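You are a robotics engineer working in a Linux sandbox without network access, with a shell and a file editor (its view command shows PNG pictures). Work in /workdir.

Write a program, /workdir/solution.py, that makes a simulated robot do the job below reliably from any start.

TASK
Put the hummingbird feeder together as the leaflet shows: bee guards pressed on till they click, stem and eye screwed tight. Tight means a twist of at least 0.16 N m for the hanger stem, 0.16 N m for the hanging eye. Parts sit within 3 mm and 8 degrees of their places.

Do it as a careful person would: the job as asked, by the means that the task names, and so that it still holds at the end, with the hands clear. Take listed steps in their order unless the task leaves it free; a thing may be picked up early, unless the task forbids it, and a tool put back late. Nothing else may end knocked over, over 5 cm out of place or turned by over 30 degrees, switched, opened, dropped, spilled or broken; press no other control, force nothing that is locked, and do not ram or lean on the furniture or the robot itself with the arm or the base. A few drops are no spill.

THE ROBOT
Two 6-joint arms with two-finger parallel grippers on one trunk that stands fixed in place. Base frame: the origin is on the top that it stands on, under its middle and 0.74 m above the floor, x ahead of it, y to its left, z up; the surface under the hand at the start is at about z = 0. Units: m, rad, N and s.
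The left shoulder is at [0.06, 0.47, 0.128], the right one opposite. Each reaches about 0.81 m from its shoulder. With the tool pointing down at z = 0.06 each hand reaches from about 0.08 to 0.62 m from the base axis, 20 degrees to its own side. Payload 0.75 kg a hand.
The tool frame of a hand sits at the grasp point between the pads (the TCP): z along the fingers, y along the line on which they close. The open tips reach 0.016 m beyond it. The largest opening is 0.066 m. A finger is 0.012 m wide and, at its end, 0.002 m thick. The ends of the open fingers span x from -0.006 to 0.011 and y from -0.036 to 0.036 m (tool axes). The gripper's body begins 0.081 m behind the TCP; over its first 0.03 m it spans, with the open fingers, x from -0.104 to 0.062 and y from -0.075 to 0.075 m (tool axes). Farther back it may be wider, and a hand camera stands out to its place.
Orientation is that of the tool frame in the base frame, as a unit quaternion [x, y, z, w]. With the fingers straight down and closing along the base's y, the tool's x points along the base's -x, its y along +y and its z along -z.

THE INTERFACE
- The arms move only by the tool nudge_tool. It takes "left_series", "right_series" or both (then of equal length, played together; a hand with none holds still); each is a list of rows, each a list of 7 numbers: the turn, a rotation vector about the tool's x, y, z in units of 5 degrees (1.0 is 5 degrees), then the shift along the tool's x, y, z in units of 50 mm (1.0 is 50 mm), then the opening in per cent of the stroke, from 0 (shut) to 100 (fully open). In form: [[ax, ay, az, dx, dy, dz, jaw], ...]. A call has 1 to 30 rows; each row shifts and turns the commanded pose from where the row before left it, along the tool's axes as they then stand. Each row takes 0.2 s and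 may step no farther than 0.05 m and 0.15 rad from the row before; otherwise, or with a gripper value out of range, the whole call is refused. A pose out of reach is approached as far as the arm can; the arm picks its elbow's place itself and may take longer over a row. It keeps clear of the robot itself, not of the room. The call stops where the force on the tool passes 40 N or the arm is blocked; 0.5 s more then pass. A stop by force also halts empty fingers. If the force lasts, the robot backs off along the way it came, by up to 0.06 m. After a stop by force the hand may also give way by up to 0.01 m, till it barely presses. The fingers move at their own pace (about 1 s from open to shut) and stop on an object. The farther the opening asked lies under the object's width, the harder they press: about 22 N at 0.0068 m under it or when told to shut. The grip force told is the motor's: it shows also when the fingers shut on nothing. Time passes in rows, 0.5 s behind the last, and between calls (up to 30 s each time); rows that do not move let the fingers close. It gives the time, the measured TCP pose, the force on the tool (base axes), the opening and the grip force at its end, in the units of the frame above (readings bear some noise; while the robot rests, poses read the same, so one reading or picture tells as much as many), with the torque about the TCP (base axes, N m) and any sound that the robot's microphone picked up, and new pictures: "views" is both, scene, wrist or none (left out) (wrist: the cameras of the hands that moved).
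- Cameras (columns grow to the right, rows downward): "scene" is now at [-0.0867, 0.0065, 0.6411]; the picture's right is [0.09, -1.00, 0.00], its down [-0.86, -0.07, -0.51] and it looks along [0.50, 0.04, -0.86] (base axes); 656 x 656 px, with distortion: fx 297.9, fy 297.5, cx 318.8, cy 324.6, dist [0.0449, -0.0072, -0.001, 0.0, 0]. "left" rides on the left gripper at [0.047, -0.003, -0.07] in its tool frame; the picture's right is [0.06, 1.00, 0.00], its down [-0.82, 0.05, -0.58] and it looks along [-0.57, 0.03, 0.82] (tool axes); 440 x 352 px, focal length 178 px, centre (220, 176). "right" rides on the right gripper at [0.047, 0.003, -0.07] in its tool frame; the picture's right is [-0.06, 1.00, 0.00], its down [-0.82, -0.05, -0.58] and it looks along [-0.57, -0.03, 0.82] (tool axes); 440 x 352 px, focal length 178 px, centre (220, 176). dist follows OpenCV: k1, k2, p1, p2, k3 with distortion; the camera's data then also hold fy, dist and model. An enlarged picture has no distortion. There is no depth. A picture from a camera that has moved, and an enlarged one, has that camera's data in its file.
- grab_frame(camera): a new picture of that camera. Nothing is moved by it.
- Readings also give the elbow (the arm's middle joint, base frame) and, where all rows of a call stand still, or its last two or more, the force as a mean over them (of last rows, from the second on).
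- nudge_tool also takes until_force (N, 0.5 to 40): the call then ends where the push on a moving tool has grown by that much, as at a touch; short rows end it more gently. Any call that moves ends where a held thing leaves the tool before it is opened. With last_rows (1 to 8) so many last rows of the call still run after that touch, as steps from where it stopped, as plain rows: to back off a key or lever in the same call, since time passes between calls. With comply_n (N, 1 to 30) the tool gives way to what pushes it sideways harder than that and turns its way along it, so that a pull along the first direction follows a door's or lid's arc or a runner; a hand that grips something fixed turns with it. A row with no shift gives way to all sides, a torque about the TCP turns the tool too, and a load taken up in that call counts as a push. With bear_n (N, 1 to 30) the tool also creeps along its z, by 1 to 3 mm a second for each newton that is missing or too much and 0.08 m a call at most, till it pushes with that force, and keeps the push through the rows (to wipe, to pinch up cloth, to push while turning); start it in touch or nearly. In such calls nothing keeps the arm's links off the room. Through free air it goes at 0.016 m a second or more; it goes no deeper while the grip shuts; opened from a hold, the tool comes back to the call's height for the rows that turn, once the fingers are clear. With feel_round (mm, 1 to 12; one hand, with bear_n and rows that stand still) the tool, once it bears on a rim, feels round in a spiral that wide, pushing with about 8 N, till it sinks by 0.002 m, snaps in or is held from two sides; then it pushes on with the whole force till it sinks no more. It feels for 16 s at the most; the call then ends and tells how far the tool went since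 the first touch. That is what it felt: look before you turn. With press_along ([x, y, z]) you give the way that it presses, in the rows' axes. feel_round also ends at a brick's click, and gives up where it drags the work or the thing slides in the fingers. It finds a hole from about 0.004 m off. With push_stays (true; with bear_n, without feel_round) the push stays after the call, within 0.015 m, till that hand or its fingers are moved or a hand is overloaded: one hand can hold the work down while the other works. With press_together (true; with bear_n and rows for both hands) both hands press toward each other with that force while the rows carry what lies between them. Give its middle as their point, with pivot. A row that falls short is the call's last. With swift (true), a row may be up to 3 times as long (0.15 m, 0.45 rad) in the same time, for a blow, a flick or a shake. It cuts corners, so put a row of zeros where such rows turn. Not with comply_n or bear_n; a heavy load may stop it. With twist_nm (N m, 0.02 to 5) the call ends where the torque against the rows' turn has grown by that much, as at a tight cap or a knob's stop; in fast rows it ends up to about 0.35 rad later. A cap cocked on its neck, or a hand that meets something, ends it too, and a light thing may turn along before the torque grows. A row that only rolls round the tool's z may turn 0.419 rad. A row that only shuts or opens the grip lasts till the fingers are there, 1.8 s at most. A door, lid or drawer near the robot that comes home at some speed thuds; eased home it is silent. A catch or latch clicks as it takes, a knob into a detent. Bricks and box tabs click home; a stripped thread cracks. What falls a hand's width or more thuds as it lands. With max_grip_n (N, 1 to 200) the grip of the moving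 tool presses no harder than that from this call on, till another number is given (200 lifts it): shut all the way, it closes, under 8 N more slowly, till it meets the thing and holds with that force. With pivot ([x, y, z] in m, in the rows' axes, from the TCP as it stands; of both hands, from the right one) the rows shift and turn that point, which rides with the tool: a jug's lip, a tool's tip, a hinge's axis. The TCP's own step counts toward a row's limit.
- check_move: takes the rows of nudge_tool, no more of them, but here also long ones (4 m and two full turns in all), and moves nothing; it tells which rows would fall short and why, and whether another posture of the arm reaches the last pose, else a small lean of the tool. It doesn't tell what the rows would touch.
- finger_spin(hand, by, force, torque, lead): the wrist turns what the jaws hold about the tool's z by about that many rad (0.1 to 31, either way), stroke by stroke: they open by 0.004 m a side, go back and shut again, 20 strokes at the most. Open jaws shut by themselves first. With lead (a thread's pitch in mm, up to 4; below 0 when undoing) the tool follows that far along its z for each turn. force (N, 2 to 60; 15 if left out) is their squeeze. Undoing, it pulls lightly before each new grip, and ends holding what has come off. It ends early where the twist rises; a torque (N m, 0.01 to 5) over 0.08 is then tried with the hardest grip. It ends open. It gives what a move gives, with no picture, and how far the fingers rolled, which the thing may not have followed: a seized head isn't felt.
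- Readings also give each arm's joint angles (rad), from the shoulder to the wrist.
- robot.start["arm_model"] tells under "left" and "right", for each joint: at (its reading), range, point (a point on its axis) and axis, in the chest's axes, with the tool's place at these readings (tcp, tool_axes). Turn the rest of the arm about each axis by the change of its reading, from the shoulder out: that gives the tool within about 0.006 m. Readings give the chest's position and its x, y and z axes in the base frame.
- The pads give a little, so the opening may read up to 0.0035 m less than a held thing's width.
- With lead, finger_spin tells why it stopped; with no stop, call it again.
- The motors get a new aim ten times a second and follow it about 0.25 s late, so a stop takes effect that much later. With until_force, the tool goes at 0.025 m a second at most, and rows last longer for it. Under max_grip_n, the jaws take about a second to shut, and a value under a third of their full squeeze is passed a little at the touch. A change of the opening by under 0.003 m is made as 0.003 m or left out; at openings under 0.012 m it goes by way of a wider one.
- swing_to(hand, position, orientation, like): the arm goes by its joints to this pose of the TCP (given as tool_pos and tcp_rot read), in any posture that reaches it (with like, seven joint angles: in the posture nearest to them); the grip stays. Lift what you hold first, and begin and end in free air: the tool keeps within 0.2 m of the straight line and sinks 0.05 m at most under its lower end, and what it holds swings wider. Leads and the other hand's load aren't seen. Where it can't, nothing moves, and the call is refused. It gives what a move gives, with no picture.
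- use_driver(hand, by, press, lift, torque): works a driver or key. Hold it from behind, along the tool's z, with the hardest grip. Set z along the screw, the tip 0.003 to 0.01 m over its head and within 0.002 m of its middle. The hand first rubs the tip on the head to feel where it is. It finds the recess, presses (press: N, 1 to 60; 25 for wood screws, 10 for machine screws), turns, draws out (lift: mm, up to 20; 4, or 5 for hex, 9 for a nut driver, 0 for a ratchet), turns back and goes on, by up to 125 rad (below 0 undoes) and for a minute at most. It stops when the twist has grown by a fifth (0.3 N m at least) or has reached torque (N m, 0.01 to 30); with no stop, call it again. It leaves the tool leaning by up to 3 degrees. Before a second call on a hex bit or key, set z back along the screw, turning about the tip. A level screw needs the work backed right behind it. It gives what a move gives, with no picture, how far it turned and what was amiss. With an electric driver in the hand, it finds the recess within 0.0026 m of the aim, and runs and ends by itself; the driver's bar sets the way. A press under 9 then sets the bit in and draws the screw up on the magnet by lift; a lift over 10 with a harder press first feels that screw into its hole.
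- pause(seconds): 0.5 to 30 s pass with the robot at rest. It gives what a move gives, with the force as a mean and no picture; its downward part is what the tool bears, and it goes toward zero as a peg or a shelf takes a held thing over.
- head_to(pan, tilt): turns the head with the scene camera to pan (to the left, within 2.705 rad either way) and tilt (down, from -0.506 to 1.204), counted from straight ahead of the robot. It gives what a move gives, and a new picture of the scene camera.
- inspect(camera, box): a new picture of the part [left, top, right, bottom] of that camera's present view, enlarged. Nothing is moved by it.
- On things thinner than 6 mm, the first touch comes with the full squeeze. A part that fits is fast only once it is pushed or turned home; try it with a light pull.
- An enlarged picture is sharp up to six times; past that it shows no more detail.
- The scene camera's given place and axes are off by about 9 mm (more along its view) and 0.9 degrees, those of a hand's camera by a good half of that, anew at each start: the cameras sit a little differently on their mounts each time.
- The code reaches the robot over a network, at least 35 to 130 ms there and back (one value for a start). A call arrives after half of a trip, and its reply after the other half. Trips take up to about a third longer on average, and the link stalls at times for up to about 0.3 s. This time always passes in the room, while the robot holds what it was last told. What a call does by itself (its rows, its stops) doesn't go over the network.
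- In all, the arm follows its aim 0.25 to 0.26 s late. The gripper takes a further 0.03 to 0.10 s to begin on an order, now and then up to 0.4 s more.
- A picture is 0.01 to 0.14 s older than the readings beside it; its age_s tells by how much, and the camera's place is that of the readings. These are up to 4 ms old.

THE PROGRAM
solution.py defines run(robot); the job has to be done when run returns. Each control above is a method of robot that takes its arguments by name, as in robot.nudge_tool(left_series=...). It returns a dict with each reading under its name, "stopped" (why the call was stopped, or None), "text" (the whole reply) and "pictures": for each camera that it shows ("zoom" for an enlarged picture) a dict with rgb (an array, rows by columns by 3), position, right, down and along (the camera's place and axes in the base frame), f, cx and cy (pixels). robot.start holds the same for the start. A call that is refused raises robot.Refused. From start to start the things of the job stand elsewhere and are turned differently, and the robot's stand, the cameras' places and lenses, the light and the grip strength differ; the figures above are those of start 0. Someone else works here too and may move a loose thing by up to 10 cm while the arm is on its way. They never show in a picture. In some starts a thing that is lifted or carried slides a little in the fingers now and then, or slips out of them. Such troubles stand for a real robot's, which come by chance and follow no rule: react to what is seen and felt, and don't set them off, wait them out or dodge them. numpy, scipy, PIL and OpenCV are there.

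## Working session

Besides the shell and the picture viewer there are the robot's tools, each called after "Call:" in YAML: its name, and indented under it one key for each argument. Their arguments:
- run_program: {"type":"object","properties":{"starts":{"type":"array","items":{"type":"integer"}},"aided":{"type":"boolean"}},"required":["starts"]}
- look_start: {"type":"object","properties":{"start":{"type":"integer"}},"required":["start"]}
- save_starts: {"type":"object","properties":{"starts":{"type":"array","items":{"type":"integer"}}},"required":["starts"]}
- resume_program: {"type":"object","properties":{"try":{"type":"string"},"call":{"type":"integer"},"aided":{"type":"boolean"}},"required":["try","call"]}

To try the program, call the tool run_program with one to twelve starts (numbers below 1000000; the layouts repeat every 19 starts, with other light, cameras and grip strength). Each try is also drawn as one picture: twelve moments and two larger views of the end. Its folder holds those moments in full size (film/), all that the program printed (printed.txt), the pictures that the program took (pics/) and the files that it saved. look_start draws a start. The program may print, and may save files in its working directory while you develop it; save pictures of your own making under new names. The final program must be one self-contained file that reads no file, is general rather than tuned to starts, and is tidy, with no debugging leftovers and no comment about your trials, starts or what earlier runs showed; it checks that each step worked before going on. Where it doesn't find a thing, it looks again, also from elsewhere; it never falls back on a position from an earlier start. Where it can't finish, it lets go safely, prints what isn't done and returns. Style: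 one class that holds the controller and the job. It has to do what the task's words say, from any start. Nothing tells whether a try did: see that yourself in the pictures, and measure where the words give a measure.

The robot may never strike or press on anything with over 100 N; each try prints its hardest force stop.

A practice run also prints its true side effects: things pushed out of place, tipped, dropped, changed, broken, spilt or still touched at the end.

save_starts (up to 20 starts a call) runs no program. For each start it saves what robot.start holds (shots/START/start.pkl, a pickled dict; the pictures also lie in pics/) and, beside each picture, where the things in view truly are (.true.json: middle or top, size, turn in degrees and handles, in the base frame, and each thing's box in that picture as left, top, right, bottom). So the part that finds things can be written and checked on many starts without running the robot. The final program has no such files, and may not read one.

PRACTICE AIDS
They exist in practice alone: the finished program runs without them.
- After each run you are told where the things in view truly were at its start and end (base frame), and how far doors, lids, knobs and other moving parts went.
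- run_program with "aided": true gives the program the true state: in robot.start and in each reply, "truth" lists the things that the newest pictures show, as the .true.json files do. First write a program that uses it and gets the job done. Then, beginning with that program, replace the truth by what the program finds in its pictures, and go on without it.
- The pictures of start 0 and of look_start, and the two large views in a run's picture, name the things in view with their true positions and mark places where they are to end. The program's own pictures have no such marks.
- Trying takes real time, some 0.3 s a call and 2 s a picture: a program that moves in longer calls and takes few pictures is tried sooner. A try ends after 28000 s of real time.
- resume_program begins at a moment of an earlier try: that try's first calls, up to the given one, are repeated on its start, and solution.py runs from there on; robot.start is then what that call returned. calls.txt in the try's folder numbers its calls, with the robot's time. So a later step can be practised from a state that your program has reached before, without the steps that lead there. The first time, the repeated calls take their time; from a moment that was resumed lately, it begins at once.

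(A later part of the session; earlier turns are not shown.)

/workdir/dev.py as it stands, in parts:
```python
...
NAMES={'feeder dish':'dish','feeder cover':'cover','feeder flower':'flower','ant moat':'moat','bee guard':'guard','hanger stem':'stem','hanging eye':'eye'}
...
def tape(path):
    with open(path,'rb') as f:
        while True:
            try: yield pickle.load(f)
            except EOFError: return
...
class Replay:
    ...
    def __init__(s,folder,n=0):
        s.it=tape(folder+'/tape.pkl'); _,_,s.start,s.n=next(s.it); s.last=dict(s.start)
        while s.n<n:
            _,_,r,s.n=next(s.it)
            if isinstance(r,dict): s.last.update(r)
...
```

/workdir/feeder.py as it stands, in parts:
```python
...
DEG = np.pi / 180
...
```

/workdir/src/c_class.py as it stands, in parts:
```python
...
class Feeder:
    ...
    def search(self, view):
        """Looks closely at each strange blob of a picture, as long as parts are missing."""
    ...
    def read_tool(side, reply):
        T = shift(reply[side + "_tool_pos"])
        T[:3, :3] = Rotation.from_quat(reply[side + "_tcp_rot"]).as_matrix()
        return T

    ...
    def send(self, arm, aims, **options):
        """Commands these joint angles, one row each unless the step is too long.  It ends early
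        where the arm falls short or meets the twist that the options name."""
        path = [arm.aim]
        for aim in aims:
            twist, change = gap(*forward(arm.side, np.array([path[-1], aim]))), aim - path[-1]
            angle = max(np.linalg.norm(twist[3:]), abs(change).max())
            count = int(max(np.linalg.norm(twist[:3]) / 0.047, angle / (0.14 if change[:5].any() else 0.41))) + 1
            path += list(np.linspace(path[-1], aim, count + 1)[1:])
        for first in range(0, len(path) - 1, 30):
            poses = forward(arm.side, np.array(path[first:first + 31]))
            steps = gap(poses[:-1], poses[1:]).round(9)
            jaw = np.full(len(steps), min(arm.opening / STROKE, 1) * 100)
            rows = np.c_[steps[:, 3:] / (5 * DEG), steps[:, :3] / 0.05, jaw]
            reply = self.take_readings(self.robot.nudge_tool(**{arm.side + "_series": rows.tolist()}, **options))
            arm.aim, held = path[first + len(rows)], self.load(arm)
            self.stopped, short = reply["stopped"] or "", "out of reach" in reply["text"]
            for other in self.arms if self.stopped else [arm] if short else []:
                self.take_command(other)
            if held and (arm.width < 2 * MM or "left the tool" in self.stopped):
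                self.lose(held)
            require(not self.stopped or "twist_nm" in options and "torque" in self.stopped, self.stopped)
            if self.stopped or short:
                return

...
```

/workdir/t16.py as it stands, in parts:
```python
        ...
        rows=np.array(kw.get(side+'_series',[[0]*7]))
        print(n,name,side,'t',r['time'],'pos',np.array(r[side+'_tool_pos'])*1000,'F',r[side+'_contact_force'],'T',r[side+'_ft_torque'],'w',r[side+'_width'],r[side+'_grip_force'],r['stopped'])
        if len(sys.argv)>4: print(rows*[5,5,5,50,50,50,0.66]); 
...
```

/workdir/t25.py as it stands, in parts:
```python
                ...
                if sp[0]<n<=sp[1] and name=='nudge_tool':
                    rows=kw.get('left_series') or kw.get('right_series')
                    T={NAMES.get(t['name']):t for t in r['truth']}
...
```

Call:
run_program:
  starts: [10,27,37,40,41,44,45,47,50,51,54,55]
  aided: true

```text
start 10: the program ran to its end; ended at 834 s after 545 calls; force stops 0; side effects: none; picture: runs/031_start10/film.png
truly, at the start (base frame, m): feeder dish middle [0.232, 0.085, 0.032], turned 83.0 degrees; feeder cover middle [0.366, 0.328, 0.014], turned -4.0 degrees; feeder flower middle [0.319, -0.137, 0.008], turned -25.0 degrees; feeder flower middle [0.218, -0.351, 0.008], turned 50.0 degrees; feeder flower middle [0.085, -0.225, 0.008], turned 177.0 degrees; feeder flower middle [0.155, 0.21, 0.008], turned -2.0 degrees; feeder flower middle [0.295, -0.35, 0.008], turned 91.0 degrees; ant moat middle [0.091, -0.134, 0.012], turned -50.0 degrees; bee guard middle [0.284, -0.078, 0.008], turned -136.0 degrees; bee guard middle [0.29, -0.245, 0.008], turned -106.0 degrees; bee guard middle [0.441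, 0.071, 0.008], turned -159.0 degrees; bee guard middle [0.166, -0.214, 0.008], turned -27.0 degrees; bee guard middle [0.253, -0.235, 0.008], turned -137.0 degrees; hanger stem middle [0.409, -0.036, 0.01], turned -19.0 degrees; hanging eye middle [0.187, -0.091, 0.008], turned 170.0 degrees; hummingbird feeder leaflet middle [0.559, -0.297, 0.133], turned -91.0 degrees
truly, at the end (base frame, m): feeder cover middle [0.218, 0.0, 0.044], turned -138.0 degrees; feeder flower middle [0.165, -0.024, 0.041], turned 5.0 degrees; feeder flower middle [0.225, -0.058, 0.041], turned 78.0 degrees; feeder flower middle [0.275, -0.012, 0.041], turned 9.0 degrees; feeder flower middle [0.246, 0.05, 0.041], turned -139.0 degrees; feeder flower middle [0.179, 0.042, 0.041], turned 6.0 degrees; ant moat middle [0.217, 0.001, 0.118], turned 60.0 degrees; bee guard middle [0.179, 0.043, 0.057], turned -27.0 degrees; bee guard middle [0.165, -0.024, 0.057], turned -135.0 degrees; bee guard middle [0.224, -0.058, 0.057], turned 133.0 degrees; bee guard middle [0.274, -0.012, 0.057], turned 112.0 degrees; bee guard middle [0.246, 0.05, 0.057], turned 42.0 degrees; hanger stem middle [0.217, 0.0, 0.096], turned 101.0 degrees; hanging eye middle [0.217, 0.0, 0.155], turned 130.0 degrees; hummingbird feeder leaflet middle [0.559, -0.297, 0.133], turned -91.0 degrees
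The feeder is put together.

start 27: the program ran to its end; ended at 767 s after 536 calls; force stops 0; side effects: none; picture: runs/031_start27/film.png
truly, at the start (base frame, m): feeder dish middle [0.532, 0.357, 0.032], turned -104.0 degrees; feeder cover middle [0.268, 0.331, 0.014], turned -168.0 degrees; feeder flower middle [0.342, -0.107, 0.008], turned 161.0 degrees; feeder flower middle [0.413, -0.009, 0.008], turned 3.0 degrees; feeder flower middle [0.259, -0.154, 0.008], turned -176.0 degrees; feeder flower middle [0.126, -0.249, 0.008], turned -124.0 degrees; feeder flower middle [0.45, -0.175, 0.008], turned 111.0 degrees; ant moat middle [0.255, -0.007, 0.012], turned 41.0 degrees; bee guard middle [0.316, -0.293, 0.008], turned 41.0 degrees; bee guard middle [0.243, -0.364, 0.008], turned -23.0 degrees; bee guard middle [0.467, -0.349, 0.008], turned 149.0 degrees; bee guard middle [0.43, -0.077, 0.008], turned 144.0 degrees; bee guard middle [0.317, -0.207, 0.008], turned 157.0 degrees; hanger stem middle [0.487, 0.013, 0.01], turned -80.0 degrees; hanging eye middle [0.537, 0.225, 0.008], turned 87.0 degrees; hummingbird feeder leaflet middle [0.66, -0.283, 0.133], turned -97.0 degrees
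truly, at the end (base frame, m): feeder cover middle [0.239, -0.004, 0.044], turned 14.0 degrees; feeder flower middle [0.19, -0.034, 0.041], turned 85.0 degrees; feeder flower middle [0.297, -0.008, 0.041], turned -56.0 degrees; feeder flower middle [0.195, 0.033, 0.041], turned 86.0 degrees; feeder flower middle [0.261, 0.05, 0.041], turned 87.0 degrees; feeder flower middle [0.253, -0.06, 0.041], turned 85.0 degrees; ant moat middle [0.239, -0.004, 0.118], turned -31.0 degrees; bee guard middle [0.19, -0.034, 0.057], turned 23.0 degrees; bee guard middle [0.297, -0.008, 0.057], turned 117.0 degrees; bee guard middle [0.253, -0.06, 0.057], turned 143.0 degrees; bee guard middle [0.261, 0.05, 0.057], turned 126.0 degrees; bee guard middle [0.194, 0.034, 0.057], turned 123.0 degrees; hanger stem middle [0.239, -0.003, 0.096], turned 165.0 degrees; hanging eye middle [0.239, -0.003, 0.155], turned 13.0 degrees
Setback: the other hand can't hold the feeder
The feeder is put together.

start 37: the program ran to its end; ended at 800 s after 540 calls; force stops 0; side effects: none; picture: runs/031_start37/film.png
truly, at the start (base frame, m): feeder dish middle [0.242, 0.106, 0.032], turned -176.0 degrees; feeder cover middle [0.41, 0.404, 0.014], turned 31.0 degrees; feeder flower middle [0.329, -0.121, 0.008], turned -5.0 degrees; feeder flower middle [0.242, -0.091, 0.008], turned -105.0 degrees; feeder flower middle [0.292, -0.285, 0.008], turned -56.0 degrees; feeder flower middle [0.376, 0.103, 0.008], turned 99.0 degrees; feeder flower middle [0.455, 0.062, 0.008], turned 104.0 degrees; ant moat middle [0.493, 0.161, 0.012], turned 40.0 degrees; bee guard middle [0.086, -0.002, 0.008], turned 14.0 degrees; bee guard middle [0.333, -0.059, 0.008], turned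 163.0 degrees; bee guard middle [0.46, -0.207, 0.008], turned -94.0 degrees; bee guard middle [0.228, -0.263, 0.008], turned 65.0 degrees; bee guard middle [0.417, -0.017, 0.008], turned 62.0 degrees; hanger stem middle [0.484, -0.046, 0.01], turned -137.0 degrees; hanging eye middle [0.383, -0.222, 0.008], turned -65.0 degrees; hummingbird feeder leaflet middle [0.683, -0.204, 0.133], turned -94.0 degrees
truly, at the end (base frame, m): feeder cover middle [0.22, 0.002, 0.044], turned 173.0 degrees; feeder flower middle [0.168, 0.027, 0.041], turned 172.0 degrees; feeder flower middle [0.228, 0.059, 0.041], turned 100.0 degrees; feeder flower middle [0.277, 0.013, 0.041], turned 101.0 degrees; feeder flower middle [0.248, -0.048, 0.041], turned 172.0 degrees; feeder flower middle [0.181, -0.04, 0.041], turned 101.0 degrees; ant moat middle [0.22, 0.002, 0.118], turned -6.0 degrees; bee guard middle [0.248, -0.049, 0.057], turned 83.0 degrees; bee guard middle [0.277, 0.013, 0.057], turned -98.0 degrees; bee guard middle [0.228, 0.06, 0.057], turned 74.0 degrees; bee guard middle [0.181, -0.04, 0.057], turned 79.0 degrees; bee guard middle [0.168, 0.027, 0.057], turned -167.0 degrees; hanger stem middle [0.221, 0.003, 0.096], turned 148.0 degrees; hanging eye middle [0.221, 0.003, 0.155], turned -38.0 degrees
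Setback: the flower isn't as it was seen
The feeder is put together.

start 40: the program ran to its end; ended at 784 s after 523 calls; force stops 0; side effects: none; picture: runs/031_start40/film.png
truly, at the start (base frame, m): feeder dish middle [0.38, 0.05, 0.032], turned -90.0 degrees; feeder cover middle [0.456, 0.381, 0.014], turned 174.0 degrees; feeder flower middle [0.527, 0.001, 0.008], turned 49.0 degrees; feeder flower middle [0.265, 0.067, 0.008], turned 79.0 degrees; feeder flower middle [0.182, -0.126, 0.008], turned -103.0 degrees; feeder flower middle [0.301, -0.432, 0.008], turned 22.0 degrees; feeder flower middle [0.238, -0.179, 0.008], turned 8.0 degrees; ant moat middle [0.349, 0.219, 0.012], turned 85.0 degrees; bee guard middle [0.247, -0.022, 0.008], turned -25.0 degrees; bee guard middle [0.418, 0.212, 0.008], turned -112.0 degrees; bee guard middle [0.231, -0.091, 0.008], turned -145.0 degrees; bee guard middle [0.44, -0.248, 0.008], turned 132.0 degrees; bee guard middle [0.357, -0.117, 0.008], turned 96.0 degrees; hanger stem middle [0.519, 0.08, 0.01], turned 169.0 degrees; hanging eye middle [0.614, 0.152, 0.008], turned -79.0 degrees; hummingbird feeder leaflet middle [0.622, -0.33, 0.133], turned -91.0 degrees
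truly, at the end (base frame, m): feeder cover middle [0.253, 0.005, 0.044], turned -2.0 degrees; feeder flower middle [0.307, -0.015, 0.041], turned 70.0 degrees; feeder flower middle [0.289, 0.051, 0.041], turned -74.0 degrees; feeder flower middle [0.197, -0.01, 0.041], turned -147.0 degrees; feeder flower middle [0.221, 0.053, 0.041], turned -75.0 degrees; feeder flower middle [0.251, -0.053, 0.041], turned -1.0 degrees; ant moat middle [0.254, 0.005, 0.118], turned 24.0 degrees; bee guard middle [0.289, 0.051, 0.057], turned -9.0 degrees; bee guard middle [0.308, -0.014, 0.057], turned 123.0 degrees; bee guard middle [0.221, 0.054, 0.057], turned 177.0 degrees; bee guard middle [0.251, -0.053, 0.057], turned 126.0 degrees; bee guard middle [0.197, -0.01, 0.057], turned 62.0 degrees; hanger stem middle [0.254, 0.006, 0.096], turned 131.0 degrees; hanging eye middle [0.254, 0.006, 0.155], turned 162.0 degrees; hummingbird feeder leaflet middle [0.622, -0.33, 0.133], turned -91.0 degrees
Setback: the guard isn't as it was seen
The feeder is put together.

start 41: the program ran to its end; ended at 969 s after 632 calls; force stops 0; side effects: none; picture: runs/031_start41/film.png
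truly, at the start (base frame, m): feeder dish middle [0.332, 0.174, 0.032], turned 123.0 degrees; feeder cover middle [0.447, 0.443, 0.014], turned -89.0 degrees; feeder flower middle [0.368, -0.161, 0.008], turned -20.0 degrees; feeder flower middle [0.469, -0.318, 0.008], turned 38.0 degrees; feeder flower middle [0.061, -0.246, 0.008], turned 102.0 degrees; feeder flower middle [0.208, -0.28, 0.008], turned -76.0 degrees; feeder flower middle [0.264, -0.06, 0.008], turned 2.0 degrees; ant moat middle [0.454, -0.01, 0.012], turned -33.0 degrees; bee guard middle [0.216, -0.031, 0.008], turned -165.0 degrees; bee guard middle [0.41, -0.249, 0.008], turned -168.0 degrees; bee guard middle [0.262, 0.018, 0.008], turned -74.0 degrees; bee guard middle [0.288, -0.354, 0.008], turned -94.0 degrees; bee guard middle [0.046, -0.121, 0.008], turned 99.0 degrees; hanger stem middle [0.55, 0.254, 0.01], turned -55.0 degrees; hanging eye middle [0.238, -0.21, 0.008], turned 59.0 degrees; hummingbird feeder leaflet middle [0.623, -0.234, 0.133], turned -85.0 degrees
truly, at the end (base frame, m): feeder cover middle [0.23, 0.013, 0.044], turned 50.0 degrees; feeder flower middle [0.216, 0.07, 0.041], turned -93.0 degrees; feeder flower middle [0.207, -0.04, 0.041], turned -24.0 degrees; feeder flower middle [0.279, 0.044, 0.041], turned -22.0 degrees; feeder flower middle [0.172, 0.018, 0.041], turned -96.0 degrees; feeder flower middle [0.274, -0.024, 0.041], turned 49.0 degrees; ant moat middle [0.23, 0.014, 0.118], turned -70.0 degrees; bee guard middle [0.274, -0.024, 0.057], turned 122.0 degrees; bee guard middle [0.216, 0.07, 0.057], turned 177.0 degrees; bee guard middle [0.279, 0.044, 0.057], turned -147.0 degrees; bee guard middle [0.172, 0.017, 0.057], turned -131.0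 degrees; bee guard middle [0.208, -0.04, 0.057], turned 162.0 degrees; hanger stem middle [0.23, 0.013, 0.096], turned -83.0 degrees; hanging eye middle [0.23, 0.013, 0.155], turned 6.0 degrees; hummingbird feeder leaflet middle [0.623, -0.234, 0.133], turned -85.0 degrees
Setback: the other hand can't hold the feeder
The feeder is put together.

start 44: the program ran to its end; ended at 792 s after 544 calls; force stops 0; side effects: none; picture: runs/031_start44/film.png
truly, at the start (base frame, m): feeder dish middle [0.415, 0.118, 0.032], turned 0.0 degrees; feeder cover middle [0.326, 0.448, 0.014], turned 8.0 degrees; feeder flower middle [0.226, -0.082, 0.008], turned -110.0 degrees; feeder flower middle [0.108, -0.294, 0.008], turned 61.0 degrees; feeder flower middle [0.225, -0.011, 0.008], turned 16.0 degrees; feeder flower middle [0.355, -0.062, 0.008], turned -150.0 degrees; feeder flower middle [0.193, -0.171, 0.008], turned 9.0 degrees; ant moat middle [0.247, 0.168, 0.012], turned 96.0 degrees; bee guard middle [0.163, -0.251, 0.008], turned 177.0 degrees; bee guard middle [0.297, -0.144, 0.008], turned 163.0 degrees; bee guard middle [0.383, -0.16, 0.008], turned -84.0 degrees; bee guard middle [0.071, 0.156, 0.008], turned -66.0 degrees; bee guard middle [0.386, -0.334, 0.008], turned 71.0 degrees; hanger stem middle [0.149, 0.259, 0.01], turned 160.0 degrees; hanging eye middle [0.293, 0.264, 0.008], turned -86.0 degrees; hummingbird feeder leaflet middle [0.653, -0.19, 0.133], turned -88.0 degrees
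truly, at the end (base frame, m): feeder cover middle [0.244, -0.009, 0.044], turned -174.0 degrees; feeder flower middle [0.282, -0.052, 0.041], turned -29.0 degrees; feeder flower middle [0.187, 0.003, 0.041], turned -101.0 degrees; feeder flower middle [0.297, 0.015, 0.041], turned -101.0 degrees; feeder flower middle [0.238, 0.049, 0.041], turned -104.0 degrees; feeder flower middle [0.214, -0.059, 0.041], turned 41.0 degrees; ant moat middle [0.243, -0.009, 0.118], turned 31.0 degrees; bee guard middle [0.282, -0.052, 0.057], turned -143.0 degrees; bee guard middle [0.238, 0.049, 0.057], turned 31.0 degrees; bee guard middle [0.297, 0.015, 0.057], turned 132.0 degrees; bee guard middle [0.215, -0.059, 0.057], turned -37.0 degrees; bee guard middle [0.187, 0.003, 0.057], turned -65.0 degrees; hanger stem middle [0.244, -0.009, 0.096], turned 156.0 degrees; hanging eye middle [0.244, -0.009, 0.155], turned 126.0 degrees
The feeder is put together.

start 45: the program ran to its end; ended at 904 s after 578 calls; force stops 0; side effects: none; picture: runs/031_start45/film.png
truly, at the start (base frame, m): feeder dish middle [0.467, 0.138, 0.032], turned 40.0 degrees; feeder cover middle [0.457, 0.406, 0.014], turned 105.0 degrees; feeder flower middle [0.409, -0.195, 0.008], turned -90.0 degrees; feeder flower middle [0.444, -0.063, 0.008], turned -13.0 degrees; feeder flower middle [0.313, -0.082, 0.008], turned -178.0 degrees; feeder flower middle [0.24, 0.031, 0.008], turned -93.0 degrees; feeder flower middle [0.485, -0.124, 0.008], turned -127.0 degrees; ant moat middle [0.128, 0.136, 0.012], turned 35.0 degrees; bee guard middle [0.341, -0.203, 0.008], turned -171.0 degrees; bee guard middle [0.269, 0.26, 0.008], turned 139.0 degrees; bee guard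 middle [0.273, -0.204, 0.008], turned -116.0 degrees; bee guard middle [0.315, 0.072, 0.008], turned 26.0 degrees; bee guard middle [0.171, -0.061, 0.008], turned -50.0 degrees; hanger stem middle [0.187, 0.314, 0.01], turned 144.0 degrees; hanging eye middle [0.352, -0.282, 0.008], turned -88.0 degrees; hummingbird feeder leaflet middle [0.68, -0.215, 0.133], turned -99.0 degrees
truly, at the end (base frame, m): feeder cover middle [0.209, 0.006, 0.044], turned -9.0 degrees; feeder flower middle [0.152, -0.004, 0.041], turned -153.0 degrees; feeder flower middle [0.2, -0.052, 0.041], turned -153.0 degrees; feeder flower middle [0.249, 0.047, 0.041], turned -81.0 degrees; feeder flower middle [0.182, 0.057, 0.041], turned -81.0 degrees; feeder flower middle [0.261, -0.02, 0.041], turned 65.0 degrees; ant moat middle [0.21, 0.006, 0.118], turned 64.0 degrees; bee guard middle [0.25, 0.047, 0.057], turned 100.0 degrees; bee guard middle [0.261, -0.02, 0.057], turned -85.0 degrees; bee guard middle [0.182, 0.057, 0.057], turned 149.0 degrees; bee guard middle [0.2, -0.052, 0.057], turned -118.0 degrees; bee guard middle [0.152, -0.004, 0.057], turned 1.0 degrees; hanger stem middle [0.209, 0.006, 0.096], turned 16.0 degrees; hanging eye middle [0.209, 0.006, 0.155], turned 161.0 degrees
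Setback: the guard isn't as it was seen
The feeder is put together.

start 47: the program ran to its end; ended at 732 s after 502 calls; force stops 0; side effects: none; picture: runs/031_start47/film.png
truly, at the start (base frame, m): feeder dish middle [0.332, 0.014, 0.032], turned 173.0 degrees; feeder cover middle [0.332, 0.386, 0.014], turned 31.0 degrees; feeder flower middle [0.253, -0.243, 0.008], turned -150.0 degrees; feeder flower middle [0.302, -0.352, 0.008], turned -41.0 degrees; feeder flower middle [0.157, -0.205, 0.008], turned -2.0 degrees; feeder flower middle [0.389, -0.167, 0.008], turned -85.0 degrees; feeder flower middle [0.161, 0.017, 0.008], turned -38.0 degrees; ant moat middle [0.142, -0.116, 0.012], turned -175.0 degrees; bee guard middle [0.447, 0.13, 0.008], turned 136.0 degrees; bee guard middle [0.299, -0.171, 0.008], turned -126.0 degrees; bee guard middle [0.206, -0.153, 0.008], turned -148.0 degrees; bee guard middle [0.456, -0.109, 0.008], turned -88.0 degrees; bee guard middle [0.316, -0.295, 0.008], turned 133.0 degrees; hanger stem middle [0.16, 0.147, 0.01], turned 76.0 degrees; hanging eye middle [0.308, 0.165, 0.008], turned 150.0 degrees; hummingbird feeder leaflet middle [0.637, -0.178, 0.133], turned -94.0 degrees
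truly, at the end (base frame, m): feeder cover middle [0.259, -0.004, 0.044], turned 155.0 degrees; feeder flower middle [0.209, -0.032, 0.041], turned 155.0 degrees; feeder flower middle [0.217, 0.035, 0.041], turned -133.0 degrees; feeder flower middle [0.27, -0.061, 0.041], turned 12.0 degrees; feeder flower middle [0.283, 0.048, 0.041], turned 85.0 degrees; feeder flower middle [0.316, -0.011, 0.041], turned -133.0 degrees; ant moat middle [0.26, -0.004, 0.118], turned 71.0 degrees; bee guard middle [0.27, -0.061, 0.057], turned 15.0 degrees; bee guard middle [0.216, 0.035, 0.057], turned 82.0 degrees; bee guard middle [0.283, 0.049, 0.057], turned 36.0 degrees; bee guard middle [0.208, -0.032, 0.057], turned 117.0 degrees; bee guard middle [0.316, -0.011, 0.057], turned -71.0 degrees; hanger stem middle [0.259, -0.003, 0.096], turned -68.0 degrees; hanging eye middle [0.259, -0.003, 0.155], turned -10.0 degrees
The feeder is put together.

start 50: the program ran to its end; ended at 778 s after 500 calls; force stops 0; side effects: none; picture: runs/031_start50/film.png
truly, at the start (base frame, m): feeder dish middle [0.372, 0.002, 0.032], turned -87.0 degrees; feeder cover middle [0.392, 0.373, 0.014], turned 134.0 degrees; feeder flower middle [0.186, -0.172, 0.008], turned 58.0 degrees; feeder flower middle [0.343, -0.305, 0.008], turned -41.0 degrees; feeder flower middle [0.167, -0.347, 0.008], turned 135.0 degrees; feeder flower middle [0.554, 0.107, 0.008], turned 37.0 degrees; feeder flower middle [0.416, -0.405, 0.008], turned 171.0 degrees; ant moat middle [0.362, 0.176, 0.012], turned 17.0 degrees; bee guard middle [0.343, -0.484, 0.008], turned 166.0 degrees; bee guard middle [0.262, -0.12, 0.008], turned 22.0 degrees; bee guard middle [0.295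, 0.127, 0.008], turned -169.0 degrees; bee guard middle [0.363, -0.216, 0.008], turned -50.0 degrees; bee guard middle [0.418, -0.329, 0.008], turned 19.0 degrees; hanger stem middle [0.406, -0.135, 0.01], turned 35.0 degrees; hanging eye middle [0.449, -0.247, 0.008], turned -120.0 degrees; hummingbird feeder leaflet middle [0.651, -0.261, 0.133], turned -96.0 degrees
truly, at the end (base frame, m): feeder cover middle [0.213, -0.014, 0.044], turned 32.0 degrees; feeder flower middle [0.217, 0.044, 0.041], turned -111.0 degrees; feeder flower middle [0.159, 0.008, 0.041], turned -112.0 degrees; feeder flower middle [0.176, -0.058, 0.041], turned 104.0 degrees; feeder flower middle [0.269, 0.0, 0.041], turned 175.0 degrees; feeder flower middle [0.244, -0.063, 0.041], turned 177.0 degrees; ant moat middle [0.212, -0.013, 0.118], turned -45.0 degrees; bee guard middle [0.159, 0.008, 0.057], turned 138.0 degrees; bee guard middle [0.244, -0.063, 0.057], turned 84.0 degrees; bee guard middle [0.269, 0.0, 0.057], turned 39.0 degrees; bee guard middle [0.176, -0.058, 0.057], turned -94.0 degrees; bee guard middle [0.217, 0.044, 0.057], turned -167.0 degrees; hanger stem middle [0.213, -0.013, 0.096], turned -142.0 degrees; hanging eye middle [0.213, -0.013, 0.155], turned -170.0 degrees
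The feeder is put together.

start 51: the program ran to its end; ended at 850 s after 580 calls; force stops 0; side effects: none; picture: runs/031_start51/film.png
truly, at the start (base frame, m): feeder dish middle [0.35, 0.053, 0.032], turned -151.0 degrees; feeder cover middle [0.281, 0.466, 0.014], turned 62.0 degrees; feeder flower middle [0.493, -0.275, 0.008], turned 168.0 degrees; feeder flower middle [0.177, -0.054, 0.008], turned -175.0 degrees; feeder flower middle [0.42, -0.119, 0.008], turned -12.0 degrees; feeder flower middle [0.537, 0.217, 0.008], turned -157.0 degrees; feeder flower middle [0.231, -0.111, 0.008], turned -109.0 degrees; ant moat middle [0.184, 0.116, 0.012], turned -92.0 degrees; bee guard middle [0.241, -0.193, 0.008], turned -155.0 degrees; bee guard middle [0.21, 0.02, 0.008], turned 17.0 degrees; bee guard middle [0.138, -0.111, 0.008], turned 179.0 degrees; bee guard middle [0.525, 0.002, 0.008], turned -42.0 degrees; bee guard middle [0.429, -0.176, 0.008], turned -3.0 degrees; hanger stem middle [0.585, 0.076, 0.01], turned -100.0 degrees; hanging eye middle [0.326, 0.223, 0.008], turned -160.0 degrees; hummingbird feeder leaflet middle [0.659, -0.186, 0.133], turned -91.0 degrees
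truly, at the end (base frame, m): feeder cover middle [0.238, 0.005, 0.044], turned -9.0 degrees; feeder flower middle [0.229, -0.052, 0.041], turned 134.0 degrees; feeder flower middle [0.29, -0.021, 0.041], turned -152.0 degrees; feeder flower middle [0.181, -0.003, 0.041], turned -81.0 degrees; feeder flower middle [0.279, 0.046, 0.041], turned -10.0 degrees; feeder flower middle [0.212, 0.057, 0.041], turned -153.0 degrees; ant moat middle [0.239, 0.006, 0.118], turned -60.0 degrees; bee guard middle [0.212, 0.057, 0.057], turned 76.0 degrees; bee guard middle [0.279, 0.046, 0.057], turned -106.0 degrees; bee guard middle [0.228, -0.052, 0.057], turned -102.0 degrees; bee guard middle [0.289, -0.021, 0.057], turned -55.0 degrees; bee guard middle [0.18, -0.003, 0.057], turned -115.0 degrees; hanger stem middle [0.238, 0.006, 0.096], turned 10.0 degrees; hanging eye middle [0.238, 0.006, 0.155], turned -154.0 degrees
Setback: the cover has slipped out of the fingers
The feeder is put together.

start 54: the program ran to its end; ended at 863 s after 574 calls; force stops 0; side effects: none; picture: runs/031_start54/film.png
truly, at the start (base frame, m): feeder dish middle [0.298, 0.162, 0.032], turned -159.0 degrees; feeder cover middle [0.307, 0.436, 0.014], turned 60.0 degrees; feeder flower middle [0.283, -0.06, 0.008], turned -134.0 degrees; feeder flower middle [0.113, -0.255, 0.008], turned 141.0 degrees; feeder flower middle [0.422, -0.287, 0.008], turned 23.0 degrees; feeder flower middle [0.302, -0.142, 0.008], turned 45.0 degrees; feeder flower middle [0.5, -0.066, 0.008], turned -35.0 degrees; ant moat middle [0.111, 0.095, 0.012], turned -51.0 degrees; bee guard middle [0.421, -0.019, 0.008], turned -6.0 degrees; bee guard middle [0.133, -0.187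, 0.008], turned -11.0 degrees; bee guard middle [0.48, 0.118, 0.008], turned 59.0 degrees; bee guard middle [0.364, -0.193, 0.008], turned -89.0 degrees; bee guard middle [0.076, -0.101, 0.008], turned 49.0 degrees; hanger stem middle [0.376, -0.009, 0.01], turned -79.0 degrees; hanging eye middle [0.18, -0.119, 0.008], turned 150.0 degrees; hummingbird feeder leaflet middle [0.654, -0.133, 0.133], turned -92.0 degrees
truly, at the end (base frame, m): feeder cover middle [0.22, -0.003, 0.044], turned -23.0 degrees; feeder flower middle [0.27, 0.028, 0.041], turned 121.0 degrees; feeder flower middle [0.197, -0.056, 0.041], turned 119.0 degrees; feeder flower middle [0.162, 0.003, 0.041], turned -96.0 degrees; feeder flower middle [0.207, 0.054, 0.041], turned -95.0 degrees; feeder flower middle [0.264, -0.041, 0.041], turned -96.0 degrees; ant moat middle [0.219, -0.004, 0.118], turned -89.0 degrees; bee guard middle [0.263, -0.041, 0.057], turned 72.0 degrees; bee guard middle [0.207, 0.054, 0.057], turned -163.0 degrees; bee guard middle [0.269, 0.027, 0.057], turned -139.0 degrees; bee guard middle [0.162, 0.003, 0.057], turned 142.0 degrees; bee guard middle [0.197, -0.056, 0.057], turned 131.0 degrees; hanger stem middle [0.219, -0.003, 0.096], turned -53.0 degrees; hanging eye middle [0.219, -0.003, 0.155], turned 171.0 degrees
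Setback: the feeder isn't where it was seen
The feeder is put together.

start 55: the program ran to its end; ended at 862 s after 567 calls; force stops 0; side effects: none; picture: runs/031_start55/film.png
truly, at the start (base frame, m): feeder dish middle [0.21, 0.048, 0.032], turned -79.0 degrees; feeder cover middle [0.282, 0.372, 0.014], turned 2.0 degrees; feeder flower middle [0.355, 0.037, 0.008], turned 13.0 degrees; feeder flower middle [0.456, -0.24, 0.008], turned 179.0 degrees; feeder flower middle [0.139, -0.128, 0.008], turned 105.0 degrees; feeder flower middle [0.413, -0.102, 0.008], turned 152.0 degrees; feeder flower middle [0.34, -0.316, 0.008], turned -6.0 degrees; ant moat middle [0.44, 0.213, 0.012], turned -165.0 degrees; bee guard middle [0.303, -0.105, 0.008], turned -53.0 degrees; bee guard middle [0.464, 0.025, 0.008], turned 163.0 degrees; bee guard middle [0.404, -0.211, 0.008], turned -27.0 degrees; bee guard middle [0.483, -0.365, 0.008], turned 117.0 degrees; bee guard middle [0.376, -0.029, 0.008], turned 58.0 degrees; hanger stem middle [0.403, 0.117, 0.01], turned 25.0 degrees; hanging eye middle [0.559, 0.139, 0.008], turned -166.0 degrees; hummingbird feeder leaflet middle [0.709, -0.199, 0.133], turned -89.0 degrees
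truly, at the end (base frame, m): feeder cover middle [0.256, 0.011, 0.044], turned -118.0 degrees; feeder flower middle [0.314, 0.02, 0.041], turned -120.0 degrees; feeder flower middle [0.215, -0.029, 0.041], turned 97.0 degrees; feeder flower middle [0.282, -0.04, 0.041], turned -116.0 degrees; feeder flower middle [0.206, 0.039, 0.041], turned 24.0 degrees; feeder flower middle [0.267, 0.068, 0.041], turned -118.0 degrees; ant moat middle [0.256, 0.011, 0.118], turned 152.0 degrees; bee guard middle [0.205, 0.039, 0.057], turned -129.0 degrees; bee guard middle [0.282, -0.041, 0.057], turned 97.0 degrees; bee guard middle [0.267, 0.068, 0.057], turned -28.0 degrees; bee guard middle [0.214, -0.029, 0.057], turned 53.0 degrees; bee guard middle [0.314, 0.019, 0.057], turned -46.0 degrees; hanger stem middle [0.257, 0.011, 0.096], turned 30.0 degrees; hanging eye middle [0.257, 0.011, 0.155], turned 163.0 degrees
Setback: the guard isn't as it was seen
The feeder is put together.
```

```bash
cd /workdir && cat > audit.py <<'E'
from dev import *
import glob,re,collections
for run in sorted(glob.glob(f'runs/{sys.argv[1]}_*')):
    sounds=collections.Counter(); tw=[]; last=None; truth={}
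    for name,kw,r,n in tape(run+'/tape.pkl'):
        if not isinstance(r,dict): continue
        for w in str(r.get('heard','')).replace(',',' ').split(): sounds[w]+=1
        T={NAMES.get(t['name']):t for t in r.get('truth',[])}
        if kw.get('twist_nm',0)>0.1:
            side='left' if 'left_series' in kw else 'right'
            k='eye' if r[side+'_tool_pos'][2]>0.11 else 'stem'
            rel=lambda T:(T[k]['yaw']-T['cover' if k=='stem' else 'stem']['yaw']) if T else 0
            try: d=(rel(T)-rel(last)+180)%360-180
            except KeyError: d=np.nan
            m=re.search(r'([\d.]+) N m',r['stopped'] or '')
            tw.append('%s %s Tz%.2f d%.0f'%(k,'STOP' if r['stopped'] else 'no',r[side+'_ft_torque'][2],d))
            txt=r['stopped']
        if T: last=T; truth=r['truth']
    print(run[5:],dict(sounds),'maxtilt',max([t['tilt'] for t in truth if t['name'] in NAMES],default=None),' | '.join(tw))
print(txt)
E
python3 audit.py 031; grep -c "enter stem" runs/031_*/dev.txt | tr '\n' ' '; grep -h "enter \(stem\|eye\)" runs/031_*/dev.txt | awk '{print $4,$5,$NF}' | tr '\n' ';'
```

```text
031_start10 {'snap': 5} maxtilt 0 stem STOP Tz-0.10 d-37 | eye STOP Tz-0.09 d-14
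031_start27 {'snap': 5} maxtilt 0 stem STOP Tz-0.04 d-37 | eye STOP Tz0.01 d-19
031_start37 {'snap': 5} maxtilt 0 stem STOP Tz-0.09 d-39 | eye STOP Tz-0.14 d-17
031_start40 {'snap': 5} maxtilt 0 stem STOP Tz-0.10 d-31 | eye STOP Tz0.02 d-12
031_start41 {'snap': 5} maxtilt 0 stem STOP Tz-0.12 d-37 | eye STOP Tz-0.07 d-15
031_start44 {'snap': 5} maxtilt 0 stem STOP Tz-0.12 d-44 | eye STOP Tz-0.11 d-9
031_start45 {'snap': 5} maxtilt 0 stem STOP Tz-0.09 d-38 | eye STOP Tz-0.09 d-3
031_start47 {'snap': 5} maxtilt 0 stem STOP Tz-0.14 d-37 | eye STOP Tz-0.09 d-16
031_start50 {'snap': 5} maxtilt 0 stem STOP Tz-0.07 d-37 | eye STOP Tz-0.19 d-16
031_start51 {'snap': 5} maxtilt 0 stem STOP Tz0.02 d-35 | eye STOP Tz-0.07 d-16
031_start54 {'snap': 5} maxtilt 0 stem no Tz0.29 d-47 | stem STOP Tz-0.10 d-1 | eye STOP Tz-0.01 d-19
031_start55 {'snap': 5} maxtilt 0 stem STOP Tz-0.07 d-37 | eye STOP Tz-0.07 d-22
stopped in row 22 (left hand): the torque grew by the amount asked; the commanded pose is now the measured one
runs/031_start10/dev.txt:1 runs/031_start27/dev.txt:1 runs/031_start37/dev.txt:1 runs/031_start40/dev.txt:1 runs/031_start41/dev.txt:1 runs/031_start44/dev.txt:1 runs/031_start45/dev.txt:2 runs/031_start47/dev.txt:1 runs/031_start50/dev.txt:1 runs/031_start51/dev.txt:1 runs/031_start54/dev.txt:2 runs/031_start55/dev.txt:1 stem12 True 3;eye14 True 2;stem12 True 2;eye14 False 10;eye14 True 11;stem12 True 3;eye14 True 4;stem12 True 8;eye14 True 5;stem12 True 4;eye14 True 11;stem12 True 4;eye14 True 3;stem12 False 8;stem12 True 14;eye14 True 5;stem12 True 3;eye14 True 10;stem12 True 3;eye14 True 2;stem12 True 4;eye14 True 7;stem12 False 11;stem12 True 3;eye14 True 3;stem12 True 4;eye14 True 12;
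```

```bash
cd /workdir && cat > t30.py <<'E'
from dev import *
import glob,re,collections
w=lambda a:(a+180)%360-180
for run in sorted(glob.glob(f'runs/{sys.argv[1]}_*')):
    prev=None; out=[]
    for name,kw,r,n in tape(run+'/tape.pkl'):
        if not isinstance(r,dict) or 'left_tool_pos' not in r: continue
        if kw.get('twist_nm',0)>0:
            side='left' if 'left_series' in kw else 'right'
            k='eye' if r[side+'_tool_pos'][2]>0.11 else 'stem'
            A,B=[{NAMES.get(t['name']):t['yaw'] for t in x.get('truth',[])} for x in (prev,r)]
            if k==sys.argv[2] and (r['stopped'] or kw['twist_nm']>0.1):
                try: out.append('[%.2f N%.0f T0 %.2f rows %s wrist %.0f eye-stem %.0f stem-cov %.0f cov %.0f]'%(kw['twist_nm'],prev[side+'_grip_force'],prev[side+'_ft_torque'][2],(re.findall(r'row (\d+)',r['stopped'] or '')+['-'])[0],(r[side+'_joint angles'][6]-prev[side+'_joint angles'][6])/DEG,w(B['eye']-B['stem']-A['eye']+A['stem']) if k=='eye' else 0,w(B['stem']-B['cover']-A['stem']+A['cover']),w(B['cover']-A['cover'])))
                except KeyError: out.append('?')
        prev=r
    print(run[9:],*out[-3:])
E
python3 t30.py 031 eye; python3 t30.py 029 eye;  python3 t30.py 031 stem
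```

```text
start10 [0.07 N33 T0 0.00 rows 8 wrist 127 eye-stem -112 stem-cov 0 cov -15] [0.23 N33 T0 -0.05 rows 17 wrist 46 eye-stem -14 stem-cov -1 cov -5]
start27 [0.07 N25 T0 -0.01 rows 7 wrist -101 eye-stem -79 stem-cov -1 cov -21] [0.23 N25 T0 -0.01 rows 27 wrist -71 eye-stem -19 stem-cov -3 cov -7]
start37 [0.07 N33 T0 0.00 rows 9 wrist 130 eye-stem -104 stem-cov -1 cov -25] [0.23 N34 T0 0.00 rows 17 wrist 44 eye-stem -17 stem-cov -1 cov -3]
start40 [0.07 N32 T0 0.02 rows 8 wrist -115 eye-stem -89 stem-cov 1 cov -26] [0.23 N32 T0 0.05 rows 29 wrist -80 eye-stem -12 stem-cov -4 cov -22]
start41 [0.07 N33 T0 0.04 rows 6 wrist 80 eye-stem -79 stem-cov -1 cov 0] [0.23 N33 T0 0.00 rows 16 wrist 42 eye-stem -15 stem-cov -1 cov -1]
start44 [0.07 N30 T0 0.02 rows 11 wrist -188 eye-stem -120 stem-cov 0 cov -68] [0.23 N31 T0 0.02 rows 14 wrist -37 eye-stem -9 stem-cov -2 cov -1]
start45 [0.07 N29 T0 0.09 rows 10 wrist 150 eye-stem -110 stem-cov 0 cov -19] [0.23 N29 T0 0.02 rows 11 wrist 29 eye-stem -3 stem-cov -1 cov -1]
start47 [0.07 N26 T0 0.00 rows 9 wrist -144 eye-stem -123 stem-cov 0 cov -18] [0.23 N26 T0 0.00 rows 17 wrist -46 eye-stem -16 stem-cov -2 cov -4]
start50 [0.07 N28 T0 -0.02 rows 5 wrist 75 eye-stem -75 stem-cov 0 cov 0] [0.23 N28 T0 -0.02 rows 15 wrist 39 eye-stem -16 stem-cov -1 cov 0]
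start51 [0.07 N33 T0 0.02 rows 7 wrist -99 eye-stem -99 stem-cov 1 cov -1] [0.23 N33 T0 0.03 rows 18 wrist -49 eye-stem -16 stem-cov -2 cov -6]
start54 [0.07 N25 T0 0.00 rows 7 wrist 101 eye-stem -96 stem-cov -1 cov -2] [0.23 N25 T0 0.02 rows 17 wrist 46 eye-stem -19 stem-cov -1 cov -1]
start55 [0.07 N33 T0 0.02 rows 9 wrist -120 eye-stem -105 stem-cov 0 cov -14] [0.23 N33 T0 0.00 rows 22 wrist -59 eye-stem -22 stem-cov -2 cov -11]
start10
start21 [0.07 N31 T0 0.01 rows 9 wrist -110 eye-stem -100 stem-cov 0 cov -11] [0.23 N31 T0 -0.03 rows 19 wrist -52 eye-stem -25 stem-cov -2 cov -2]
start27
start28 [0.23 N26 T0 0.02 rows - wrist -85 eye-stem -19 stem-cov -5 cov -18] [0.07 N27 T0 0.00 rows 2 wrist -2 eye-stem 1 stem-cov 9 cov 1] [0.23 N26 T0 -0.04 rows 29 wrist -80 eye-stem -1 stem-cov -1 cov -35]
start30 [0.07 N22 T0 -0.04 rows 10 wrist 140 eye-stem -92 stem-cov 1 cov -45] [0.23 N22 T0 0.00 rows 18 wrist 47 eye-stem -16 stem-cov -5 cov -2]
start33 [0.07 N26 T0 -0.03 rows 3 wrist -37 eye-stem -36 stem-cov 0 cov 0] [0.23 N26 T0 0.00 rows 19 wrist -48 eye-stem -18 stem-cov -2 cov -5]
start34 [0.07 N33 T0 0.02 rows 11 wrist -183 eye-stem -179 stem-cov 0 cov -2] [0.23 N33 T0 0.02 rows 19 wrist -50 eye-stem -17 stem-cov -3 cov -8]
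start37 [0.07 N33 T0 0.00 rows 6 wrist 86 eye-stem -86 stem-cov 0 cov 0] [0.23 N33 T0 0.04 rows 20 wrist 52 eye-stem -17 stem-cov -3 cov -7]
start38 [0.07 N33 T0 0.01 rows 5 wrist 74 eye-stem -73 stem-cov 0 cov 0] [0.23 N33 T0 -0.01 rows 16 wrist 43 eye-stem -18 stem-cov -2 cov 0]
start39 [0.07 N26 T0 0.04 rows 9 wrist 133 eye-stem -96 stem-cov 0 cov -18] [0.23 N26 T0 -0.01 rows 15 wrist 40 eye-stem -13 stem-cov -2 cov -2]
start42 [0.07 N32 T0 0.04 rows 7 wrist 97 eye-stem -96 stem-cov 0 cov 0] [0.23 N31 T0 0.03 rows 17 wrist 46 eye-stem -22 stem-cov -1 cov -1]
start43 [0.07 N33 T0 -0.02 rows 6 wrist 83 eye-stem -83 stem-cov -1 cov 0] [0.23 N33 T0 0.01 rows 18 wrist 48 eye-stem -20 stem-cov -4 cov -1]
start10 [0.07 N33 T0 0.05 rows 17 wrist -291 eye-stem 0 stem-cov 104 cov -20] [0.23 N33 T0 0.07 rows 25 wrist -69 eye-stem 0 stem-cov -37 cov -2]
start27 [0.07 N25 T0 -0.01 rows 18 wrist 304 eye-stem 0 stem-cov 97 cov -28] [0.23 N25 T0 -0.02 rows 24 wrist -66 eye-stem 0 stem-cov -37 cov -12]
start37 [0.07 N33 T0 -0.02 rows 3 wrist 42 eye-stem 0 stem-cov 3 cov -41] [0.23 N33 T0 -0.02 rows 19 wrist 51 eye-stem 0 stem-cov -39 cov -10]
start40 [0.07 N32 T0 0.02 rows 14 wrist -228 eye-stem 0 stem-cov 150 cov -29] [0.23 N32 T0 0.02 rows 18 wrist -48 eye-stem 0 stem-cov -31 cov -6]
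start41 [0.07 N33 T0 0.04 rows 10 wrist -149 eye-stem 0 stem-cov -98 cov -64] [0.23 N33 T0 0.04 rows 15 wrist 39 eye-stem 0 stem-cov -37 cov -2]
start44 [0.07 N30 T0 0.00 rows 11 wrist -169 eye-stem 0 stem-cov -109 cov -59] [0.23 N30 T0 -0.04 rows 20 wrist -51 eye-stem 0 stem-cov -44 cov -7]
start45 [0.07 N29 T0 -0.01 rows 3 wrist -39 eye-stem 0 stem-cov -1 cov -37] [0.23 N29 T0 0.00 rows 16 wrist -42 eye-stem 0 stem-cov -38 cov -3]
start47 [0.07 N26 T0 0.01 rows 6 wrist -85 eye-stem 0 stem-cov -84 cov 0] [0.23 N26 T0 0.02 rows 27 wrist -73 eye-stem 0 stem-cov -37 cov -8]
start50 [0.07 N28 T0 -0.02 rows 4 wrist -47 eye-stem 0 stem-cov -27 cov -17] [0.23 N28 T0 0.03 rows 18 wrist -47 eye-stem 0 stem-cov -37 cov -10]
start51 [0.07 N33 T0 0.08 rows 3 wrist -40 eye-stem 0 stem-cov -9 cov -29] [0.23 N32 T0 0.05 rows 15 wrist -40 eye-stem 0 stem-cov -35 cov -4]
start54 [0.07 N25 T0 -0.05 rows 3 wrist 36 eye-stem 0 stem-cov -41 cov 4] [0.23 N25 T0 0.06 rows - wrist 85 eye-stem 0 stem-cov -47 cov -21] [0.23 N26 T0 -0.01 rows 6 wrist -12 eye-stem 0 stem-cov -1 cov -10]
start55 [0.07 N33 T0 -0.02 rows 17 wrist -282 eye-stem 0 stem-cov 154 cov -74] [0.23 N33 T0 -0.01 rows 27 wrist -71 eye-stem 0 stem-cov -37 cov -18]
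```

```bash
cd /workdir && for s in 27 41; do n=$(grep -n "RAISED" runs/031_start$s/dev.txt | head -1 | cut -d: -f1); sed -n "$((n-40)),$((n+45))p" runs/031_start$s/dev.txt | grep -v "  go \|  obs\|  tint\|grip" | cut -c1-170; echo; done; n=$(grep -n "RAISED" runs/031_start54/dev.txt | head -1 | cut -d: -f1); sed -n "$((n-16)),$((n+35))p" runs/031_start54/dev.txt | grep -v "  tint" | cut -c1-170
```

```text
[287 400s] fetch -> right w [51.4, 23.6]
[287 400s] fit right stem12
[290 411s] track 0.6 1.7 ('cover', [0.258, -0.004, 0.044], 94.0, 0) ('stem', [0.255, -0.003, 0.143], 2.0, 0)
[293 414s] enter stem12 True off [ 1.36 -0.49  6.59] entry 11.2 calls 2
[296 420s] track -1.2 1.2 ('cover', [0.256, -0.006, 0.044], 93.0, 0) ('stem', [0.255, -0.006, 0.098], 69.0, 0)
[297 421s] roll -2.37 -> 2.72 of 2.75 False along 1 twist 0.07
[299 423s] screw_tight stem12
[301 425s] track 0.3 0.2 ('cover', [0.256, -0.006, 0.044], 93.0, 0) ('stem', [0.255, -0.006, 0.098], 69.0, 0)
[308 438s] track -0.8 1.1 ('cover', [0.255, -0.007, 0.044], 93.0, 0) ('stem', [0.255, -0.007, 0.098], 119.0, 0)
[309 439s] roll -2.72 -> 2.67 of 2.75 False along 1 twist 0.07
[315 451s] track -0.0 0.9 ('cover', [0.255, -0.008, 0.044], 93.0, 0) ('stem', [0.255, -0.008, 0.097], -173.0, 0)
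[316 453s] roll -2.57 -> 2.52 of 2.75 False along 0 twist 0.07
[320 464s]   EXTRA {'stopped in row 18 (right hand)': 'the torque grew by the amount asked; the commanded pose is now the measured one'}
[323 466s] track -27.1 2.2 ('cover', [0.254, -0.009, 0.044], 66.0, 0) ('stem', [0.254, -0.009, 0.096], -104.0, 0)
[324 467s] roll -2.71 -> 2.58 of 2.75 True along 27 twist 0.07
[324 467s] steady left right
[324 467s] steady RAISED RuntimeError("the other hand can't hold the feeder") 
[324 467s] FREE HANDS
[325 468s] withdraw right
[326 470s] survey
[328 478s] take_stock
[329 478s] track -0.0 1.2 ('cover', [0.254, -0.009, 0.044], 66.0, 0) ('stem', [0.254, -0.009, 0.096], -104.0, 0)

[390 583s] enter stem12 True off [ 0.72 -0.39  7.38] entry 11.2 calls 4
[393 589s] track -0.9 1.5 ('cover', [0.266, 0.005, 0.044], 145.0, 0) ('stem', [0.267, 0.004, 0.099], -61.0, 0)
[394 591s] roll -2.45 -> 2.65 of 2.75 False along 1 twist 0.07
[396 593s] screw_tight stem12
[398 595s] track -0.0 0.3 ('cover', [0.266, 0.005, 0.044], 145.0, 0) ('stem', [0.267, 0.005, 0.099], -61.0, 0)
[406 611s] track -7.1 2.8 ('cover', [0.266, 0.005, 0.044], 138.0, 0) ('stem', [0.267, 0.005, 0.098], -3.0, 0)
[407 612s] roll -2.58 -> 2.51 of 2.75 False along 7 twist 0.07
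[414 626s] track -9.5 1.3 ('cover', [0.267, 0.007, 0.044], 129.0, 0) ('stem', [0.267, 0.007, 0.097], 46.0, 0)
[415 627s] roll -2.72 -> 2.67 of 2.75 False along 10 twist 0.07
[424 642s] track -4.5 2.6 ('cover', [0.268, 0.009, 0.044], 124.0, 0) ('stem', [0.268, 0.009, 0.096], 127.0, 0)
[425 644s] roll -2.58 -> 2.51 of 2.75 False along 4 twist 0.07
[431 655s]   EXTRA {'stopped in row 10 (left hand)': 'the torque grew by the amount asked; the commanded pose is now the measured one'}
[434 657s] track 7.4 0.6 ('cover', [0.27, 0.009, 0.044], 60.0, 0) ('stem', [0.27, 0.009, 0.096], -35.0, 0)
[435 658s] roll -2.71 -> -0.12 of 2.75 True along 7 twist 0.07
[435 658s] steady right left
[435 658s] steady RAISED RuntimeError("the other hand can't hold the feeder") 
[435 658s] FREE HANDS
[436 660s] withdraw left
[437 662s] survey
[439 667s] take_stock
[440 667s] track 0.1 0.7 ('cover', [0.27, 0.009, 0.044], 60.0, 0) ('stem', [0.27, 0.009, 0.096], -35.0, 0)

[390 582s]   go r 1 [268 -12  74] e [ 0.2 -0.5  0. ] dq [ 0  0  0 -2  2 -1] F [0.2, 0.4, 0.4]
[391 583s]   grip stem12 w 25.1 N 25.3
[393 585s]   EXTRA {'stopped in row 3 (right hand)': 'the torque grew by the amount asked; the commanded pose is now the measured one'}
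[396 586s]   obs right z1.0 cover1 True share 0.88/534 d [ 3.    1.7  -0.07] [-0.  -0.  -2.8] err [ 7.2  7.2 -0.2] tilt 0
[396 586s] track -2.8 3.4 ('cover', [0.259, -0.019, 0.044], 8.0, 0) ('stem', [0.259, -0.02, 0.096], 25.0, 0)
[397 588s] roll -2.52 -> -1.90 of 2.75 True along 3 twist 0.07
[397 588s] steady left right
[399 593s]   go l 15 [326 104  98] e [-0.  -0.2  0.3] dq [-2 -5  4  1 -9  6] F [-1.0, 1.6, 0.6]
[400 595s]   go l 6 [300  55  54] e [-0.5  0.   1.3] dq [-3 -6  2  6 -4  5] F [-1.9, 1.5, -0.4]
[401 597s]   go l 3 [303  53  45] e [ 2.  -1.6  4.6] dq [ 1 -8 -3 -5 -2 -3] F [-0.7, -0.2, 3.5]
[402 598s] steady -> [-2.75 -2.65 -2.55 -2.45 -2.35 -2.25 -2.15 -2.05 -1.95 -1.85 w [66.0, 38.7]
[403 598s]   obs right z1.0 cover1 True share 0.86/517 d [-0.05 -0.09 -0.15] [ 0.1 -0.  -0.9] err [ 7.3  7.2 -0.2] tilt 0
[403 598s] track -0.9 0.1 ('cover', [0.259, -0.019, 0.044], 7.0, 0) ('stem', [0.259, -0.02, 0.096], 25.0, 0)
[405 600s]   go r 1 [266 -12  75] e [-0.8  0.4  1.2] dq [ 1 -2 -1  2  2  3] F [0.3, 0.1, 0.8]
[406 601s]   grip stem12 w 24.2 N 25.3
[408 613s]   obs right z1.0 cover1 False share 0.27/524 d [ 0. -0.  0.] [0. 0. 0.] err [16.4 -3.  -0.2] tilt 0
[408 613s] screw_tight RAISED RuntimeError("the feeder isn't where it was seen") 
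[408 613s] FREE HANDS
[409 615s] withdraw left
[410 616s]   go l 4 [313  75  77] e [1.4 0.9 1. ] dq [ 2 -4 -1  8 -3 -3] F [1.6, -1.2, -1.2]
[411 618s] withdraw right
[412 620s]   go r 7 [266 -13 174] e [ 0.4 -0.9 -1.7] dq [-2  0  6  1 -2 -5] F [-0.7, -2.8, -1.0]
[412 620s] survey
[413 624s]   go l 15 [280 471 249] e [ 0.2  0.7 -0.5] dq [ 1  2  1  3  0 -2] F [1.7, -0.5, 0.8]
[414 629s]   go r 21 [ 281 -469  250] e [0.8 1.3 0.4] dq [ 5  6 -5  2  4  0] F [2.0, -0.2, 0.6]
[415 630s] take_stock
[416 630s]   obs scene z4.2 cover1 True share 0.94/1319 d [11.07 -0.67 -0.18] [-0.  -0.  -7.3] err [ 7.1  6.5 -0.3] tilt 0
[416 630s] track -7.3 11.1 ('cover', [0.249, -0.008, 0.044], 0.0, 0) ('stem', [0.248, -0.008, 0.096], -29.0, 0)
```

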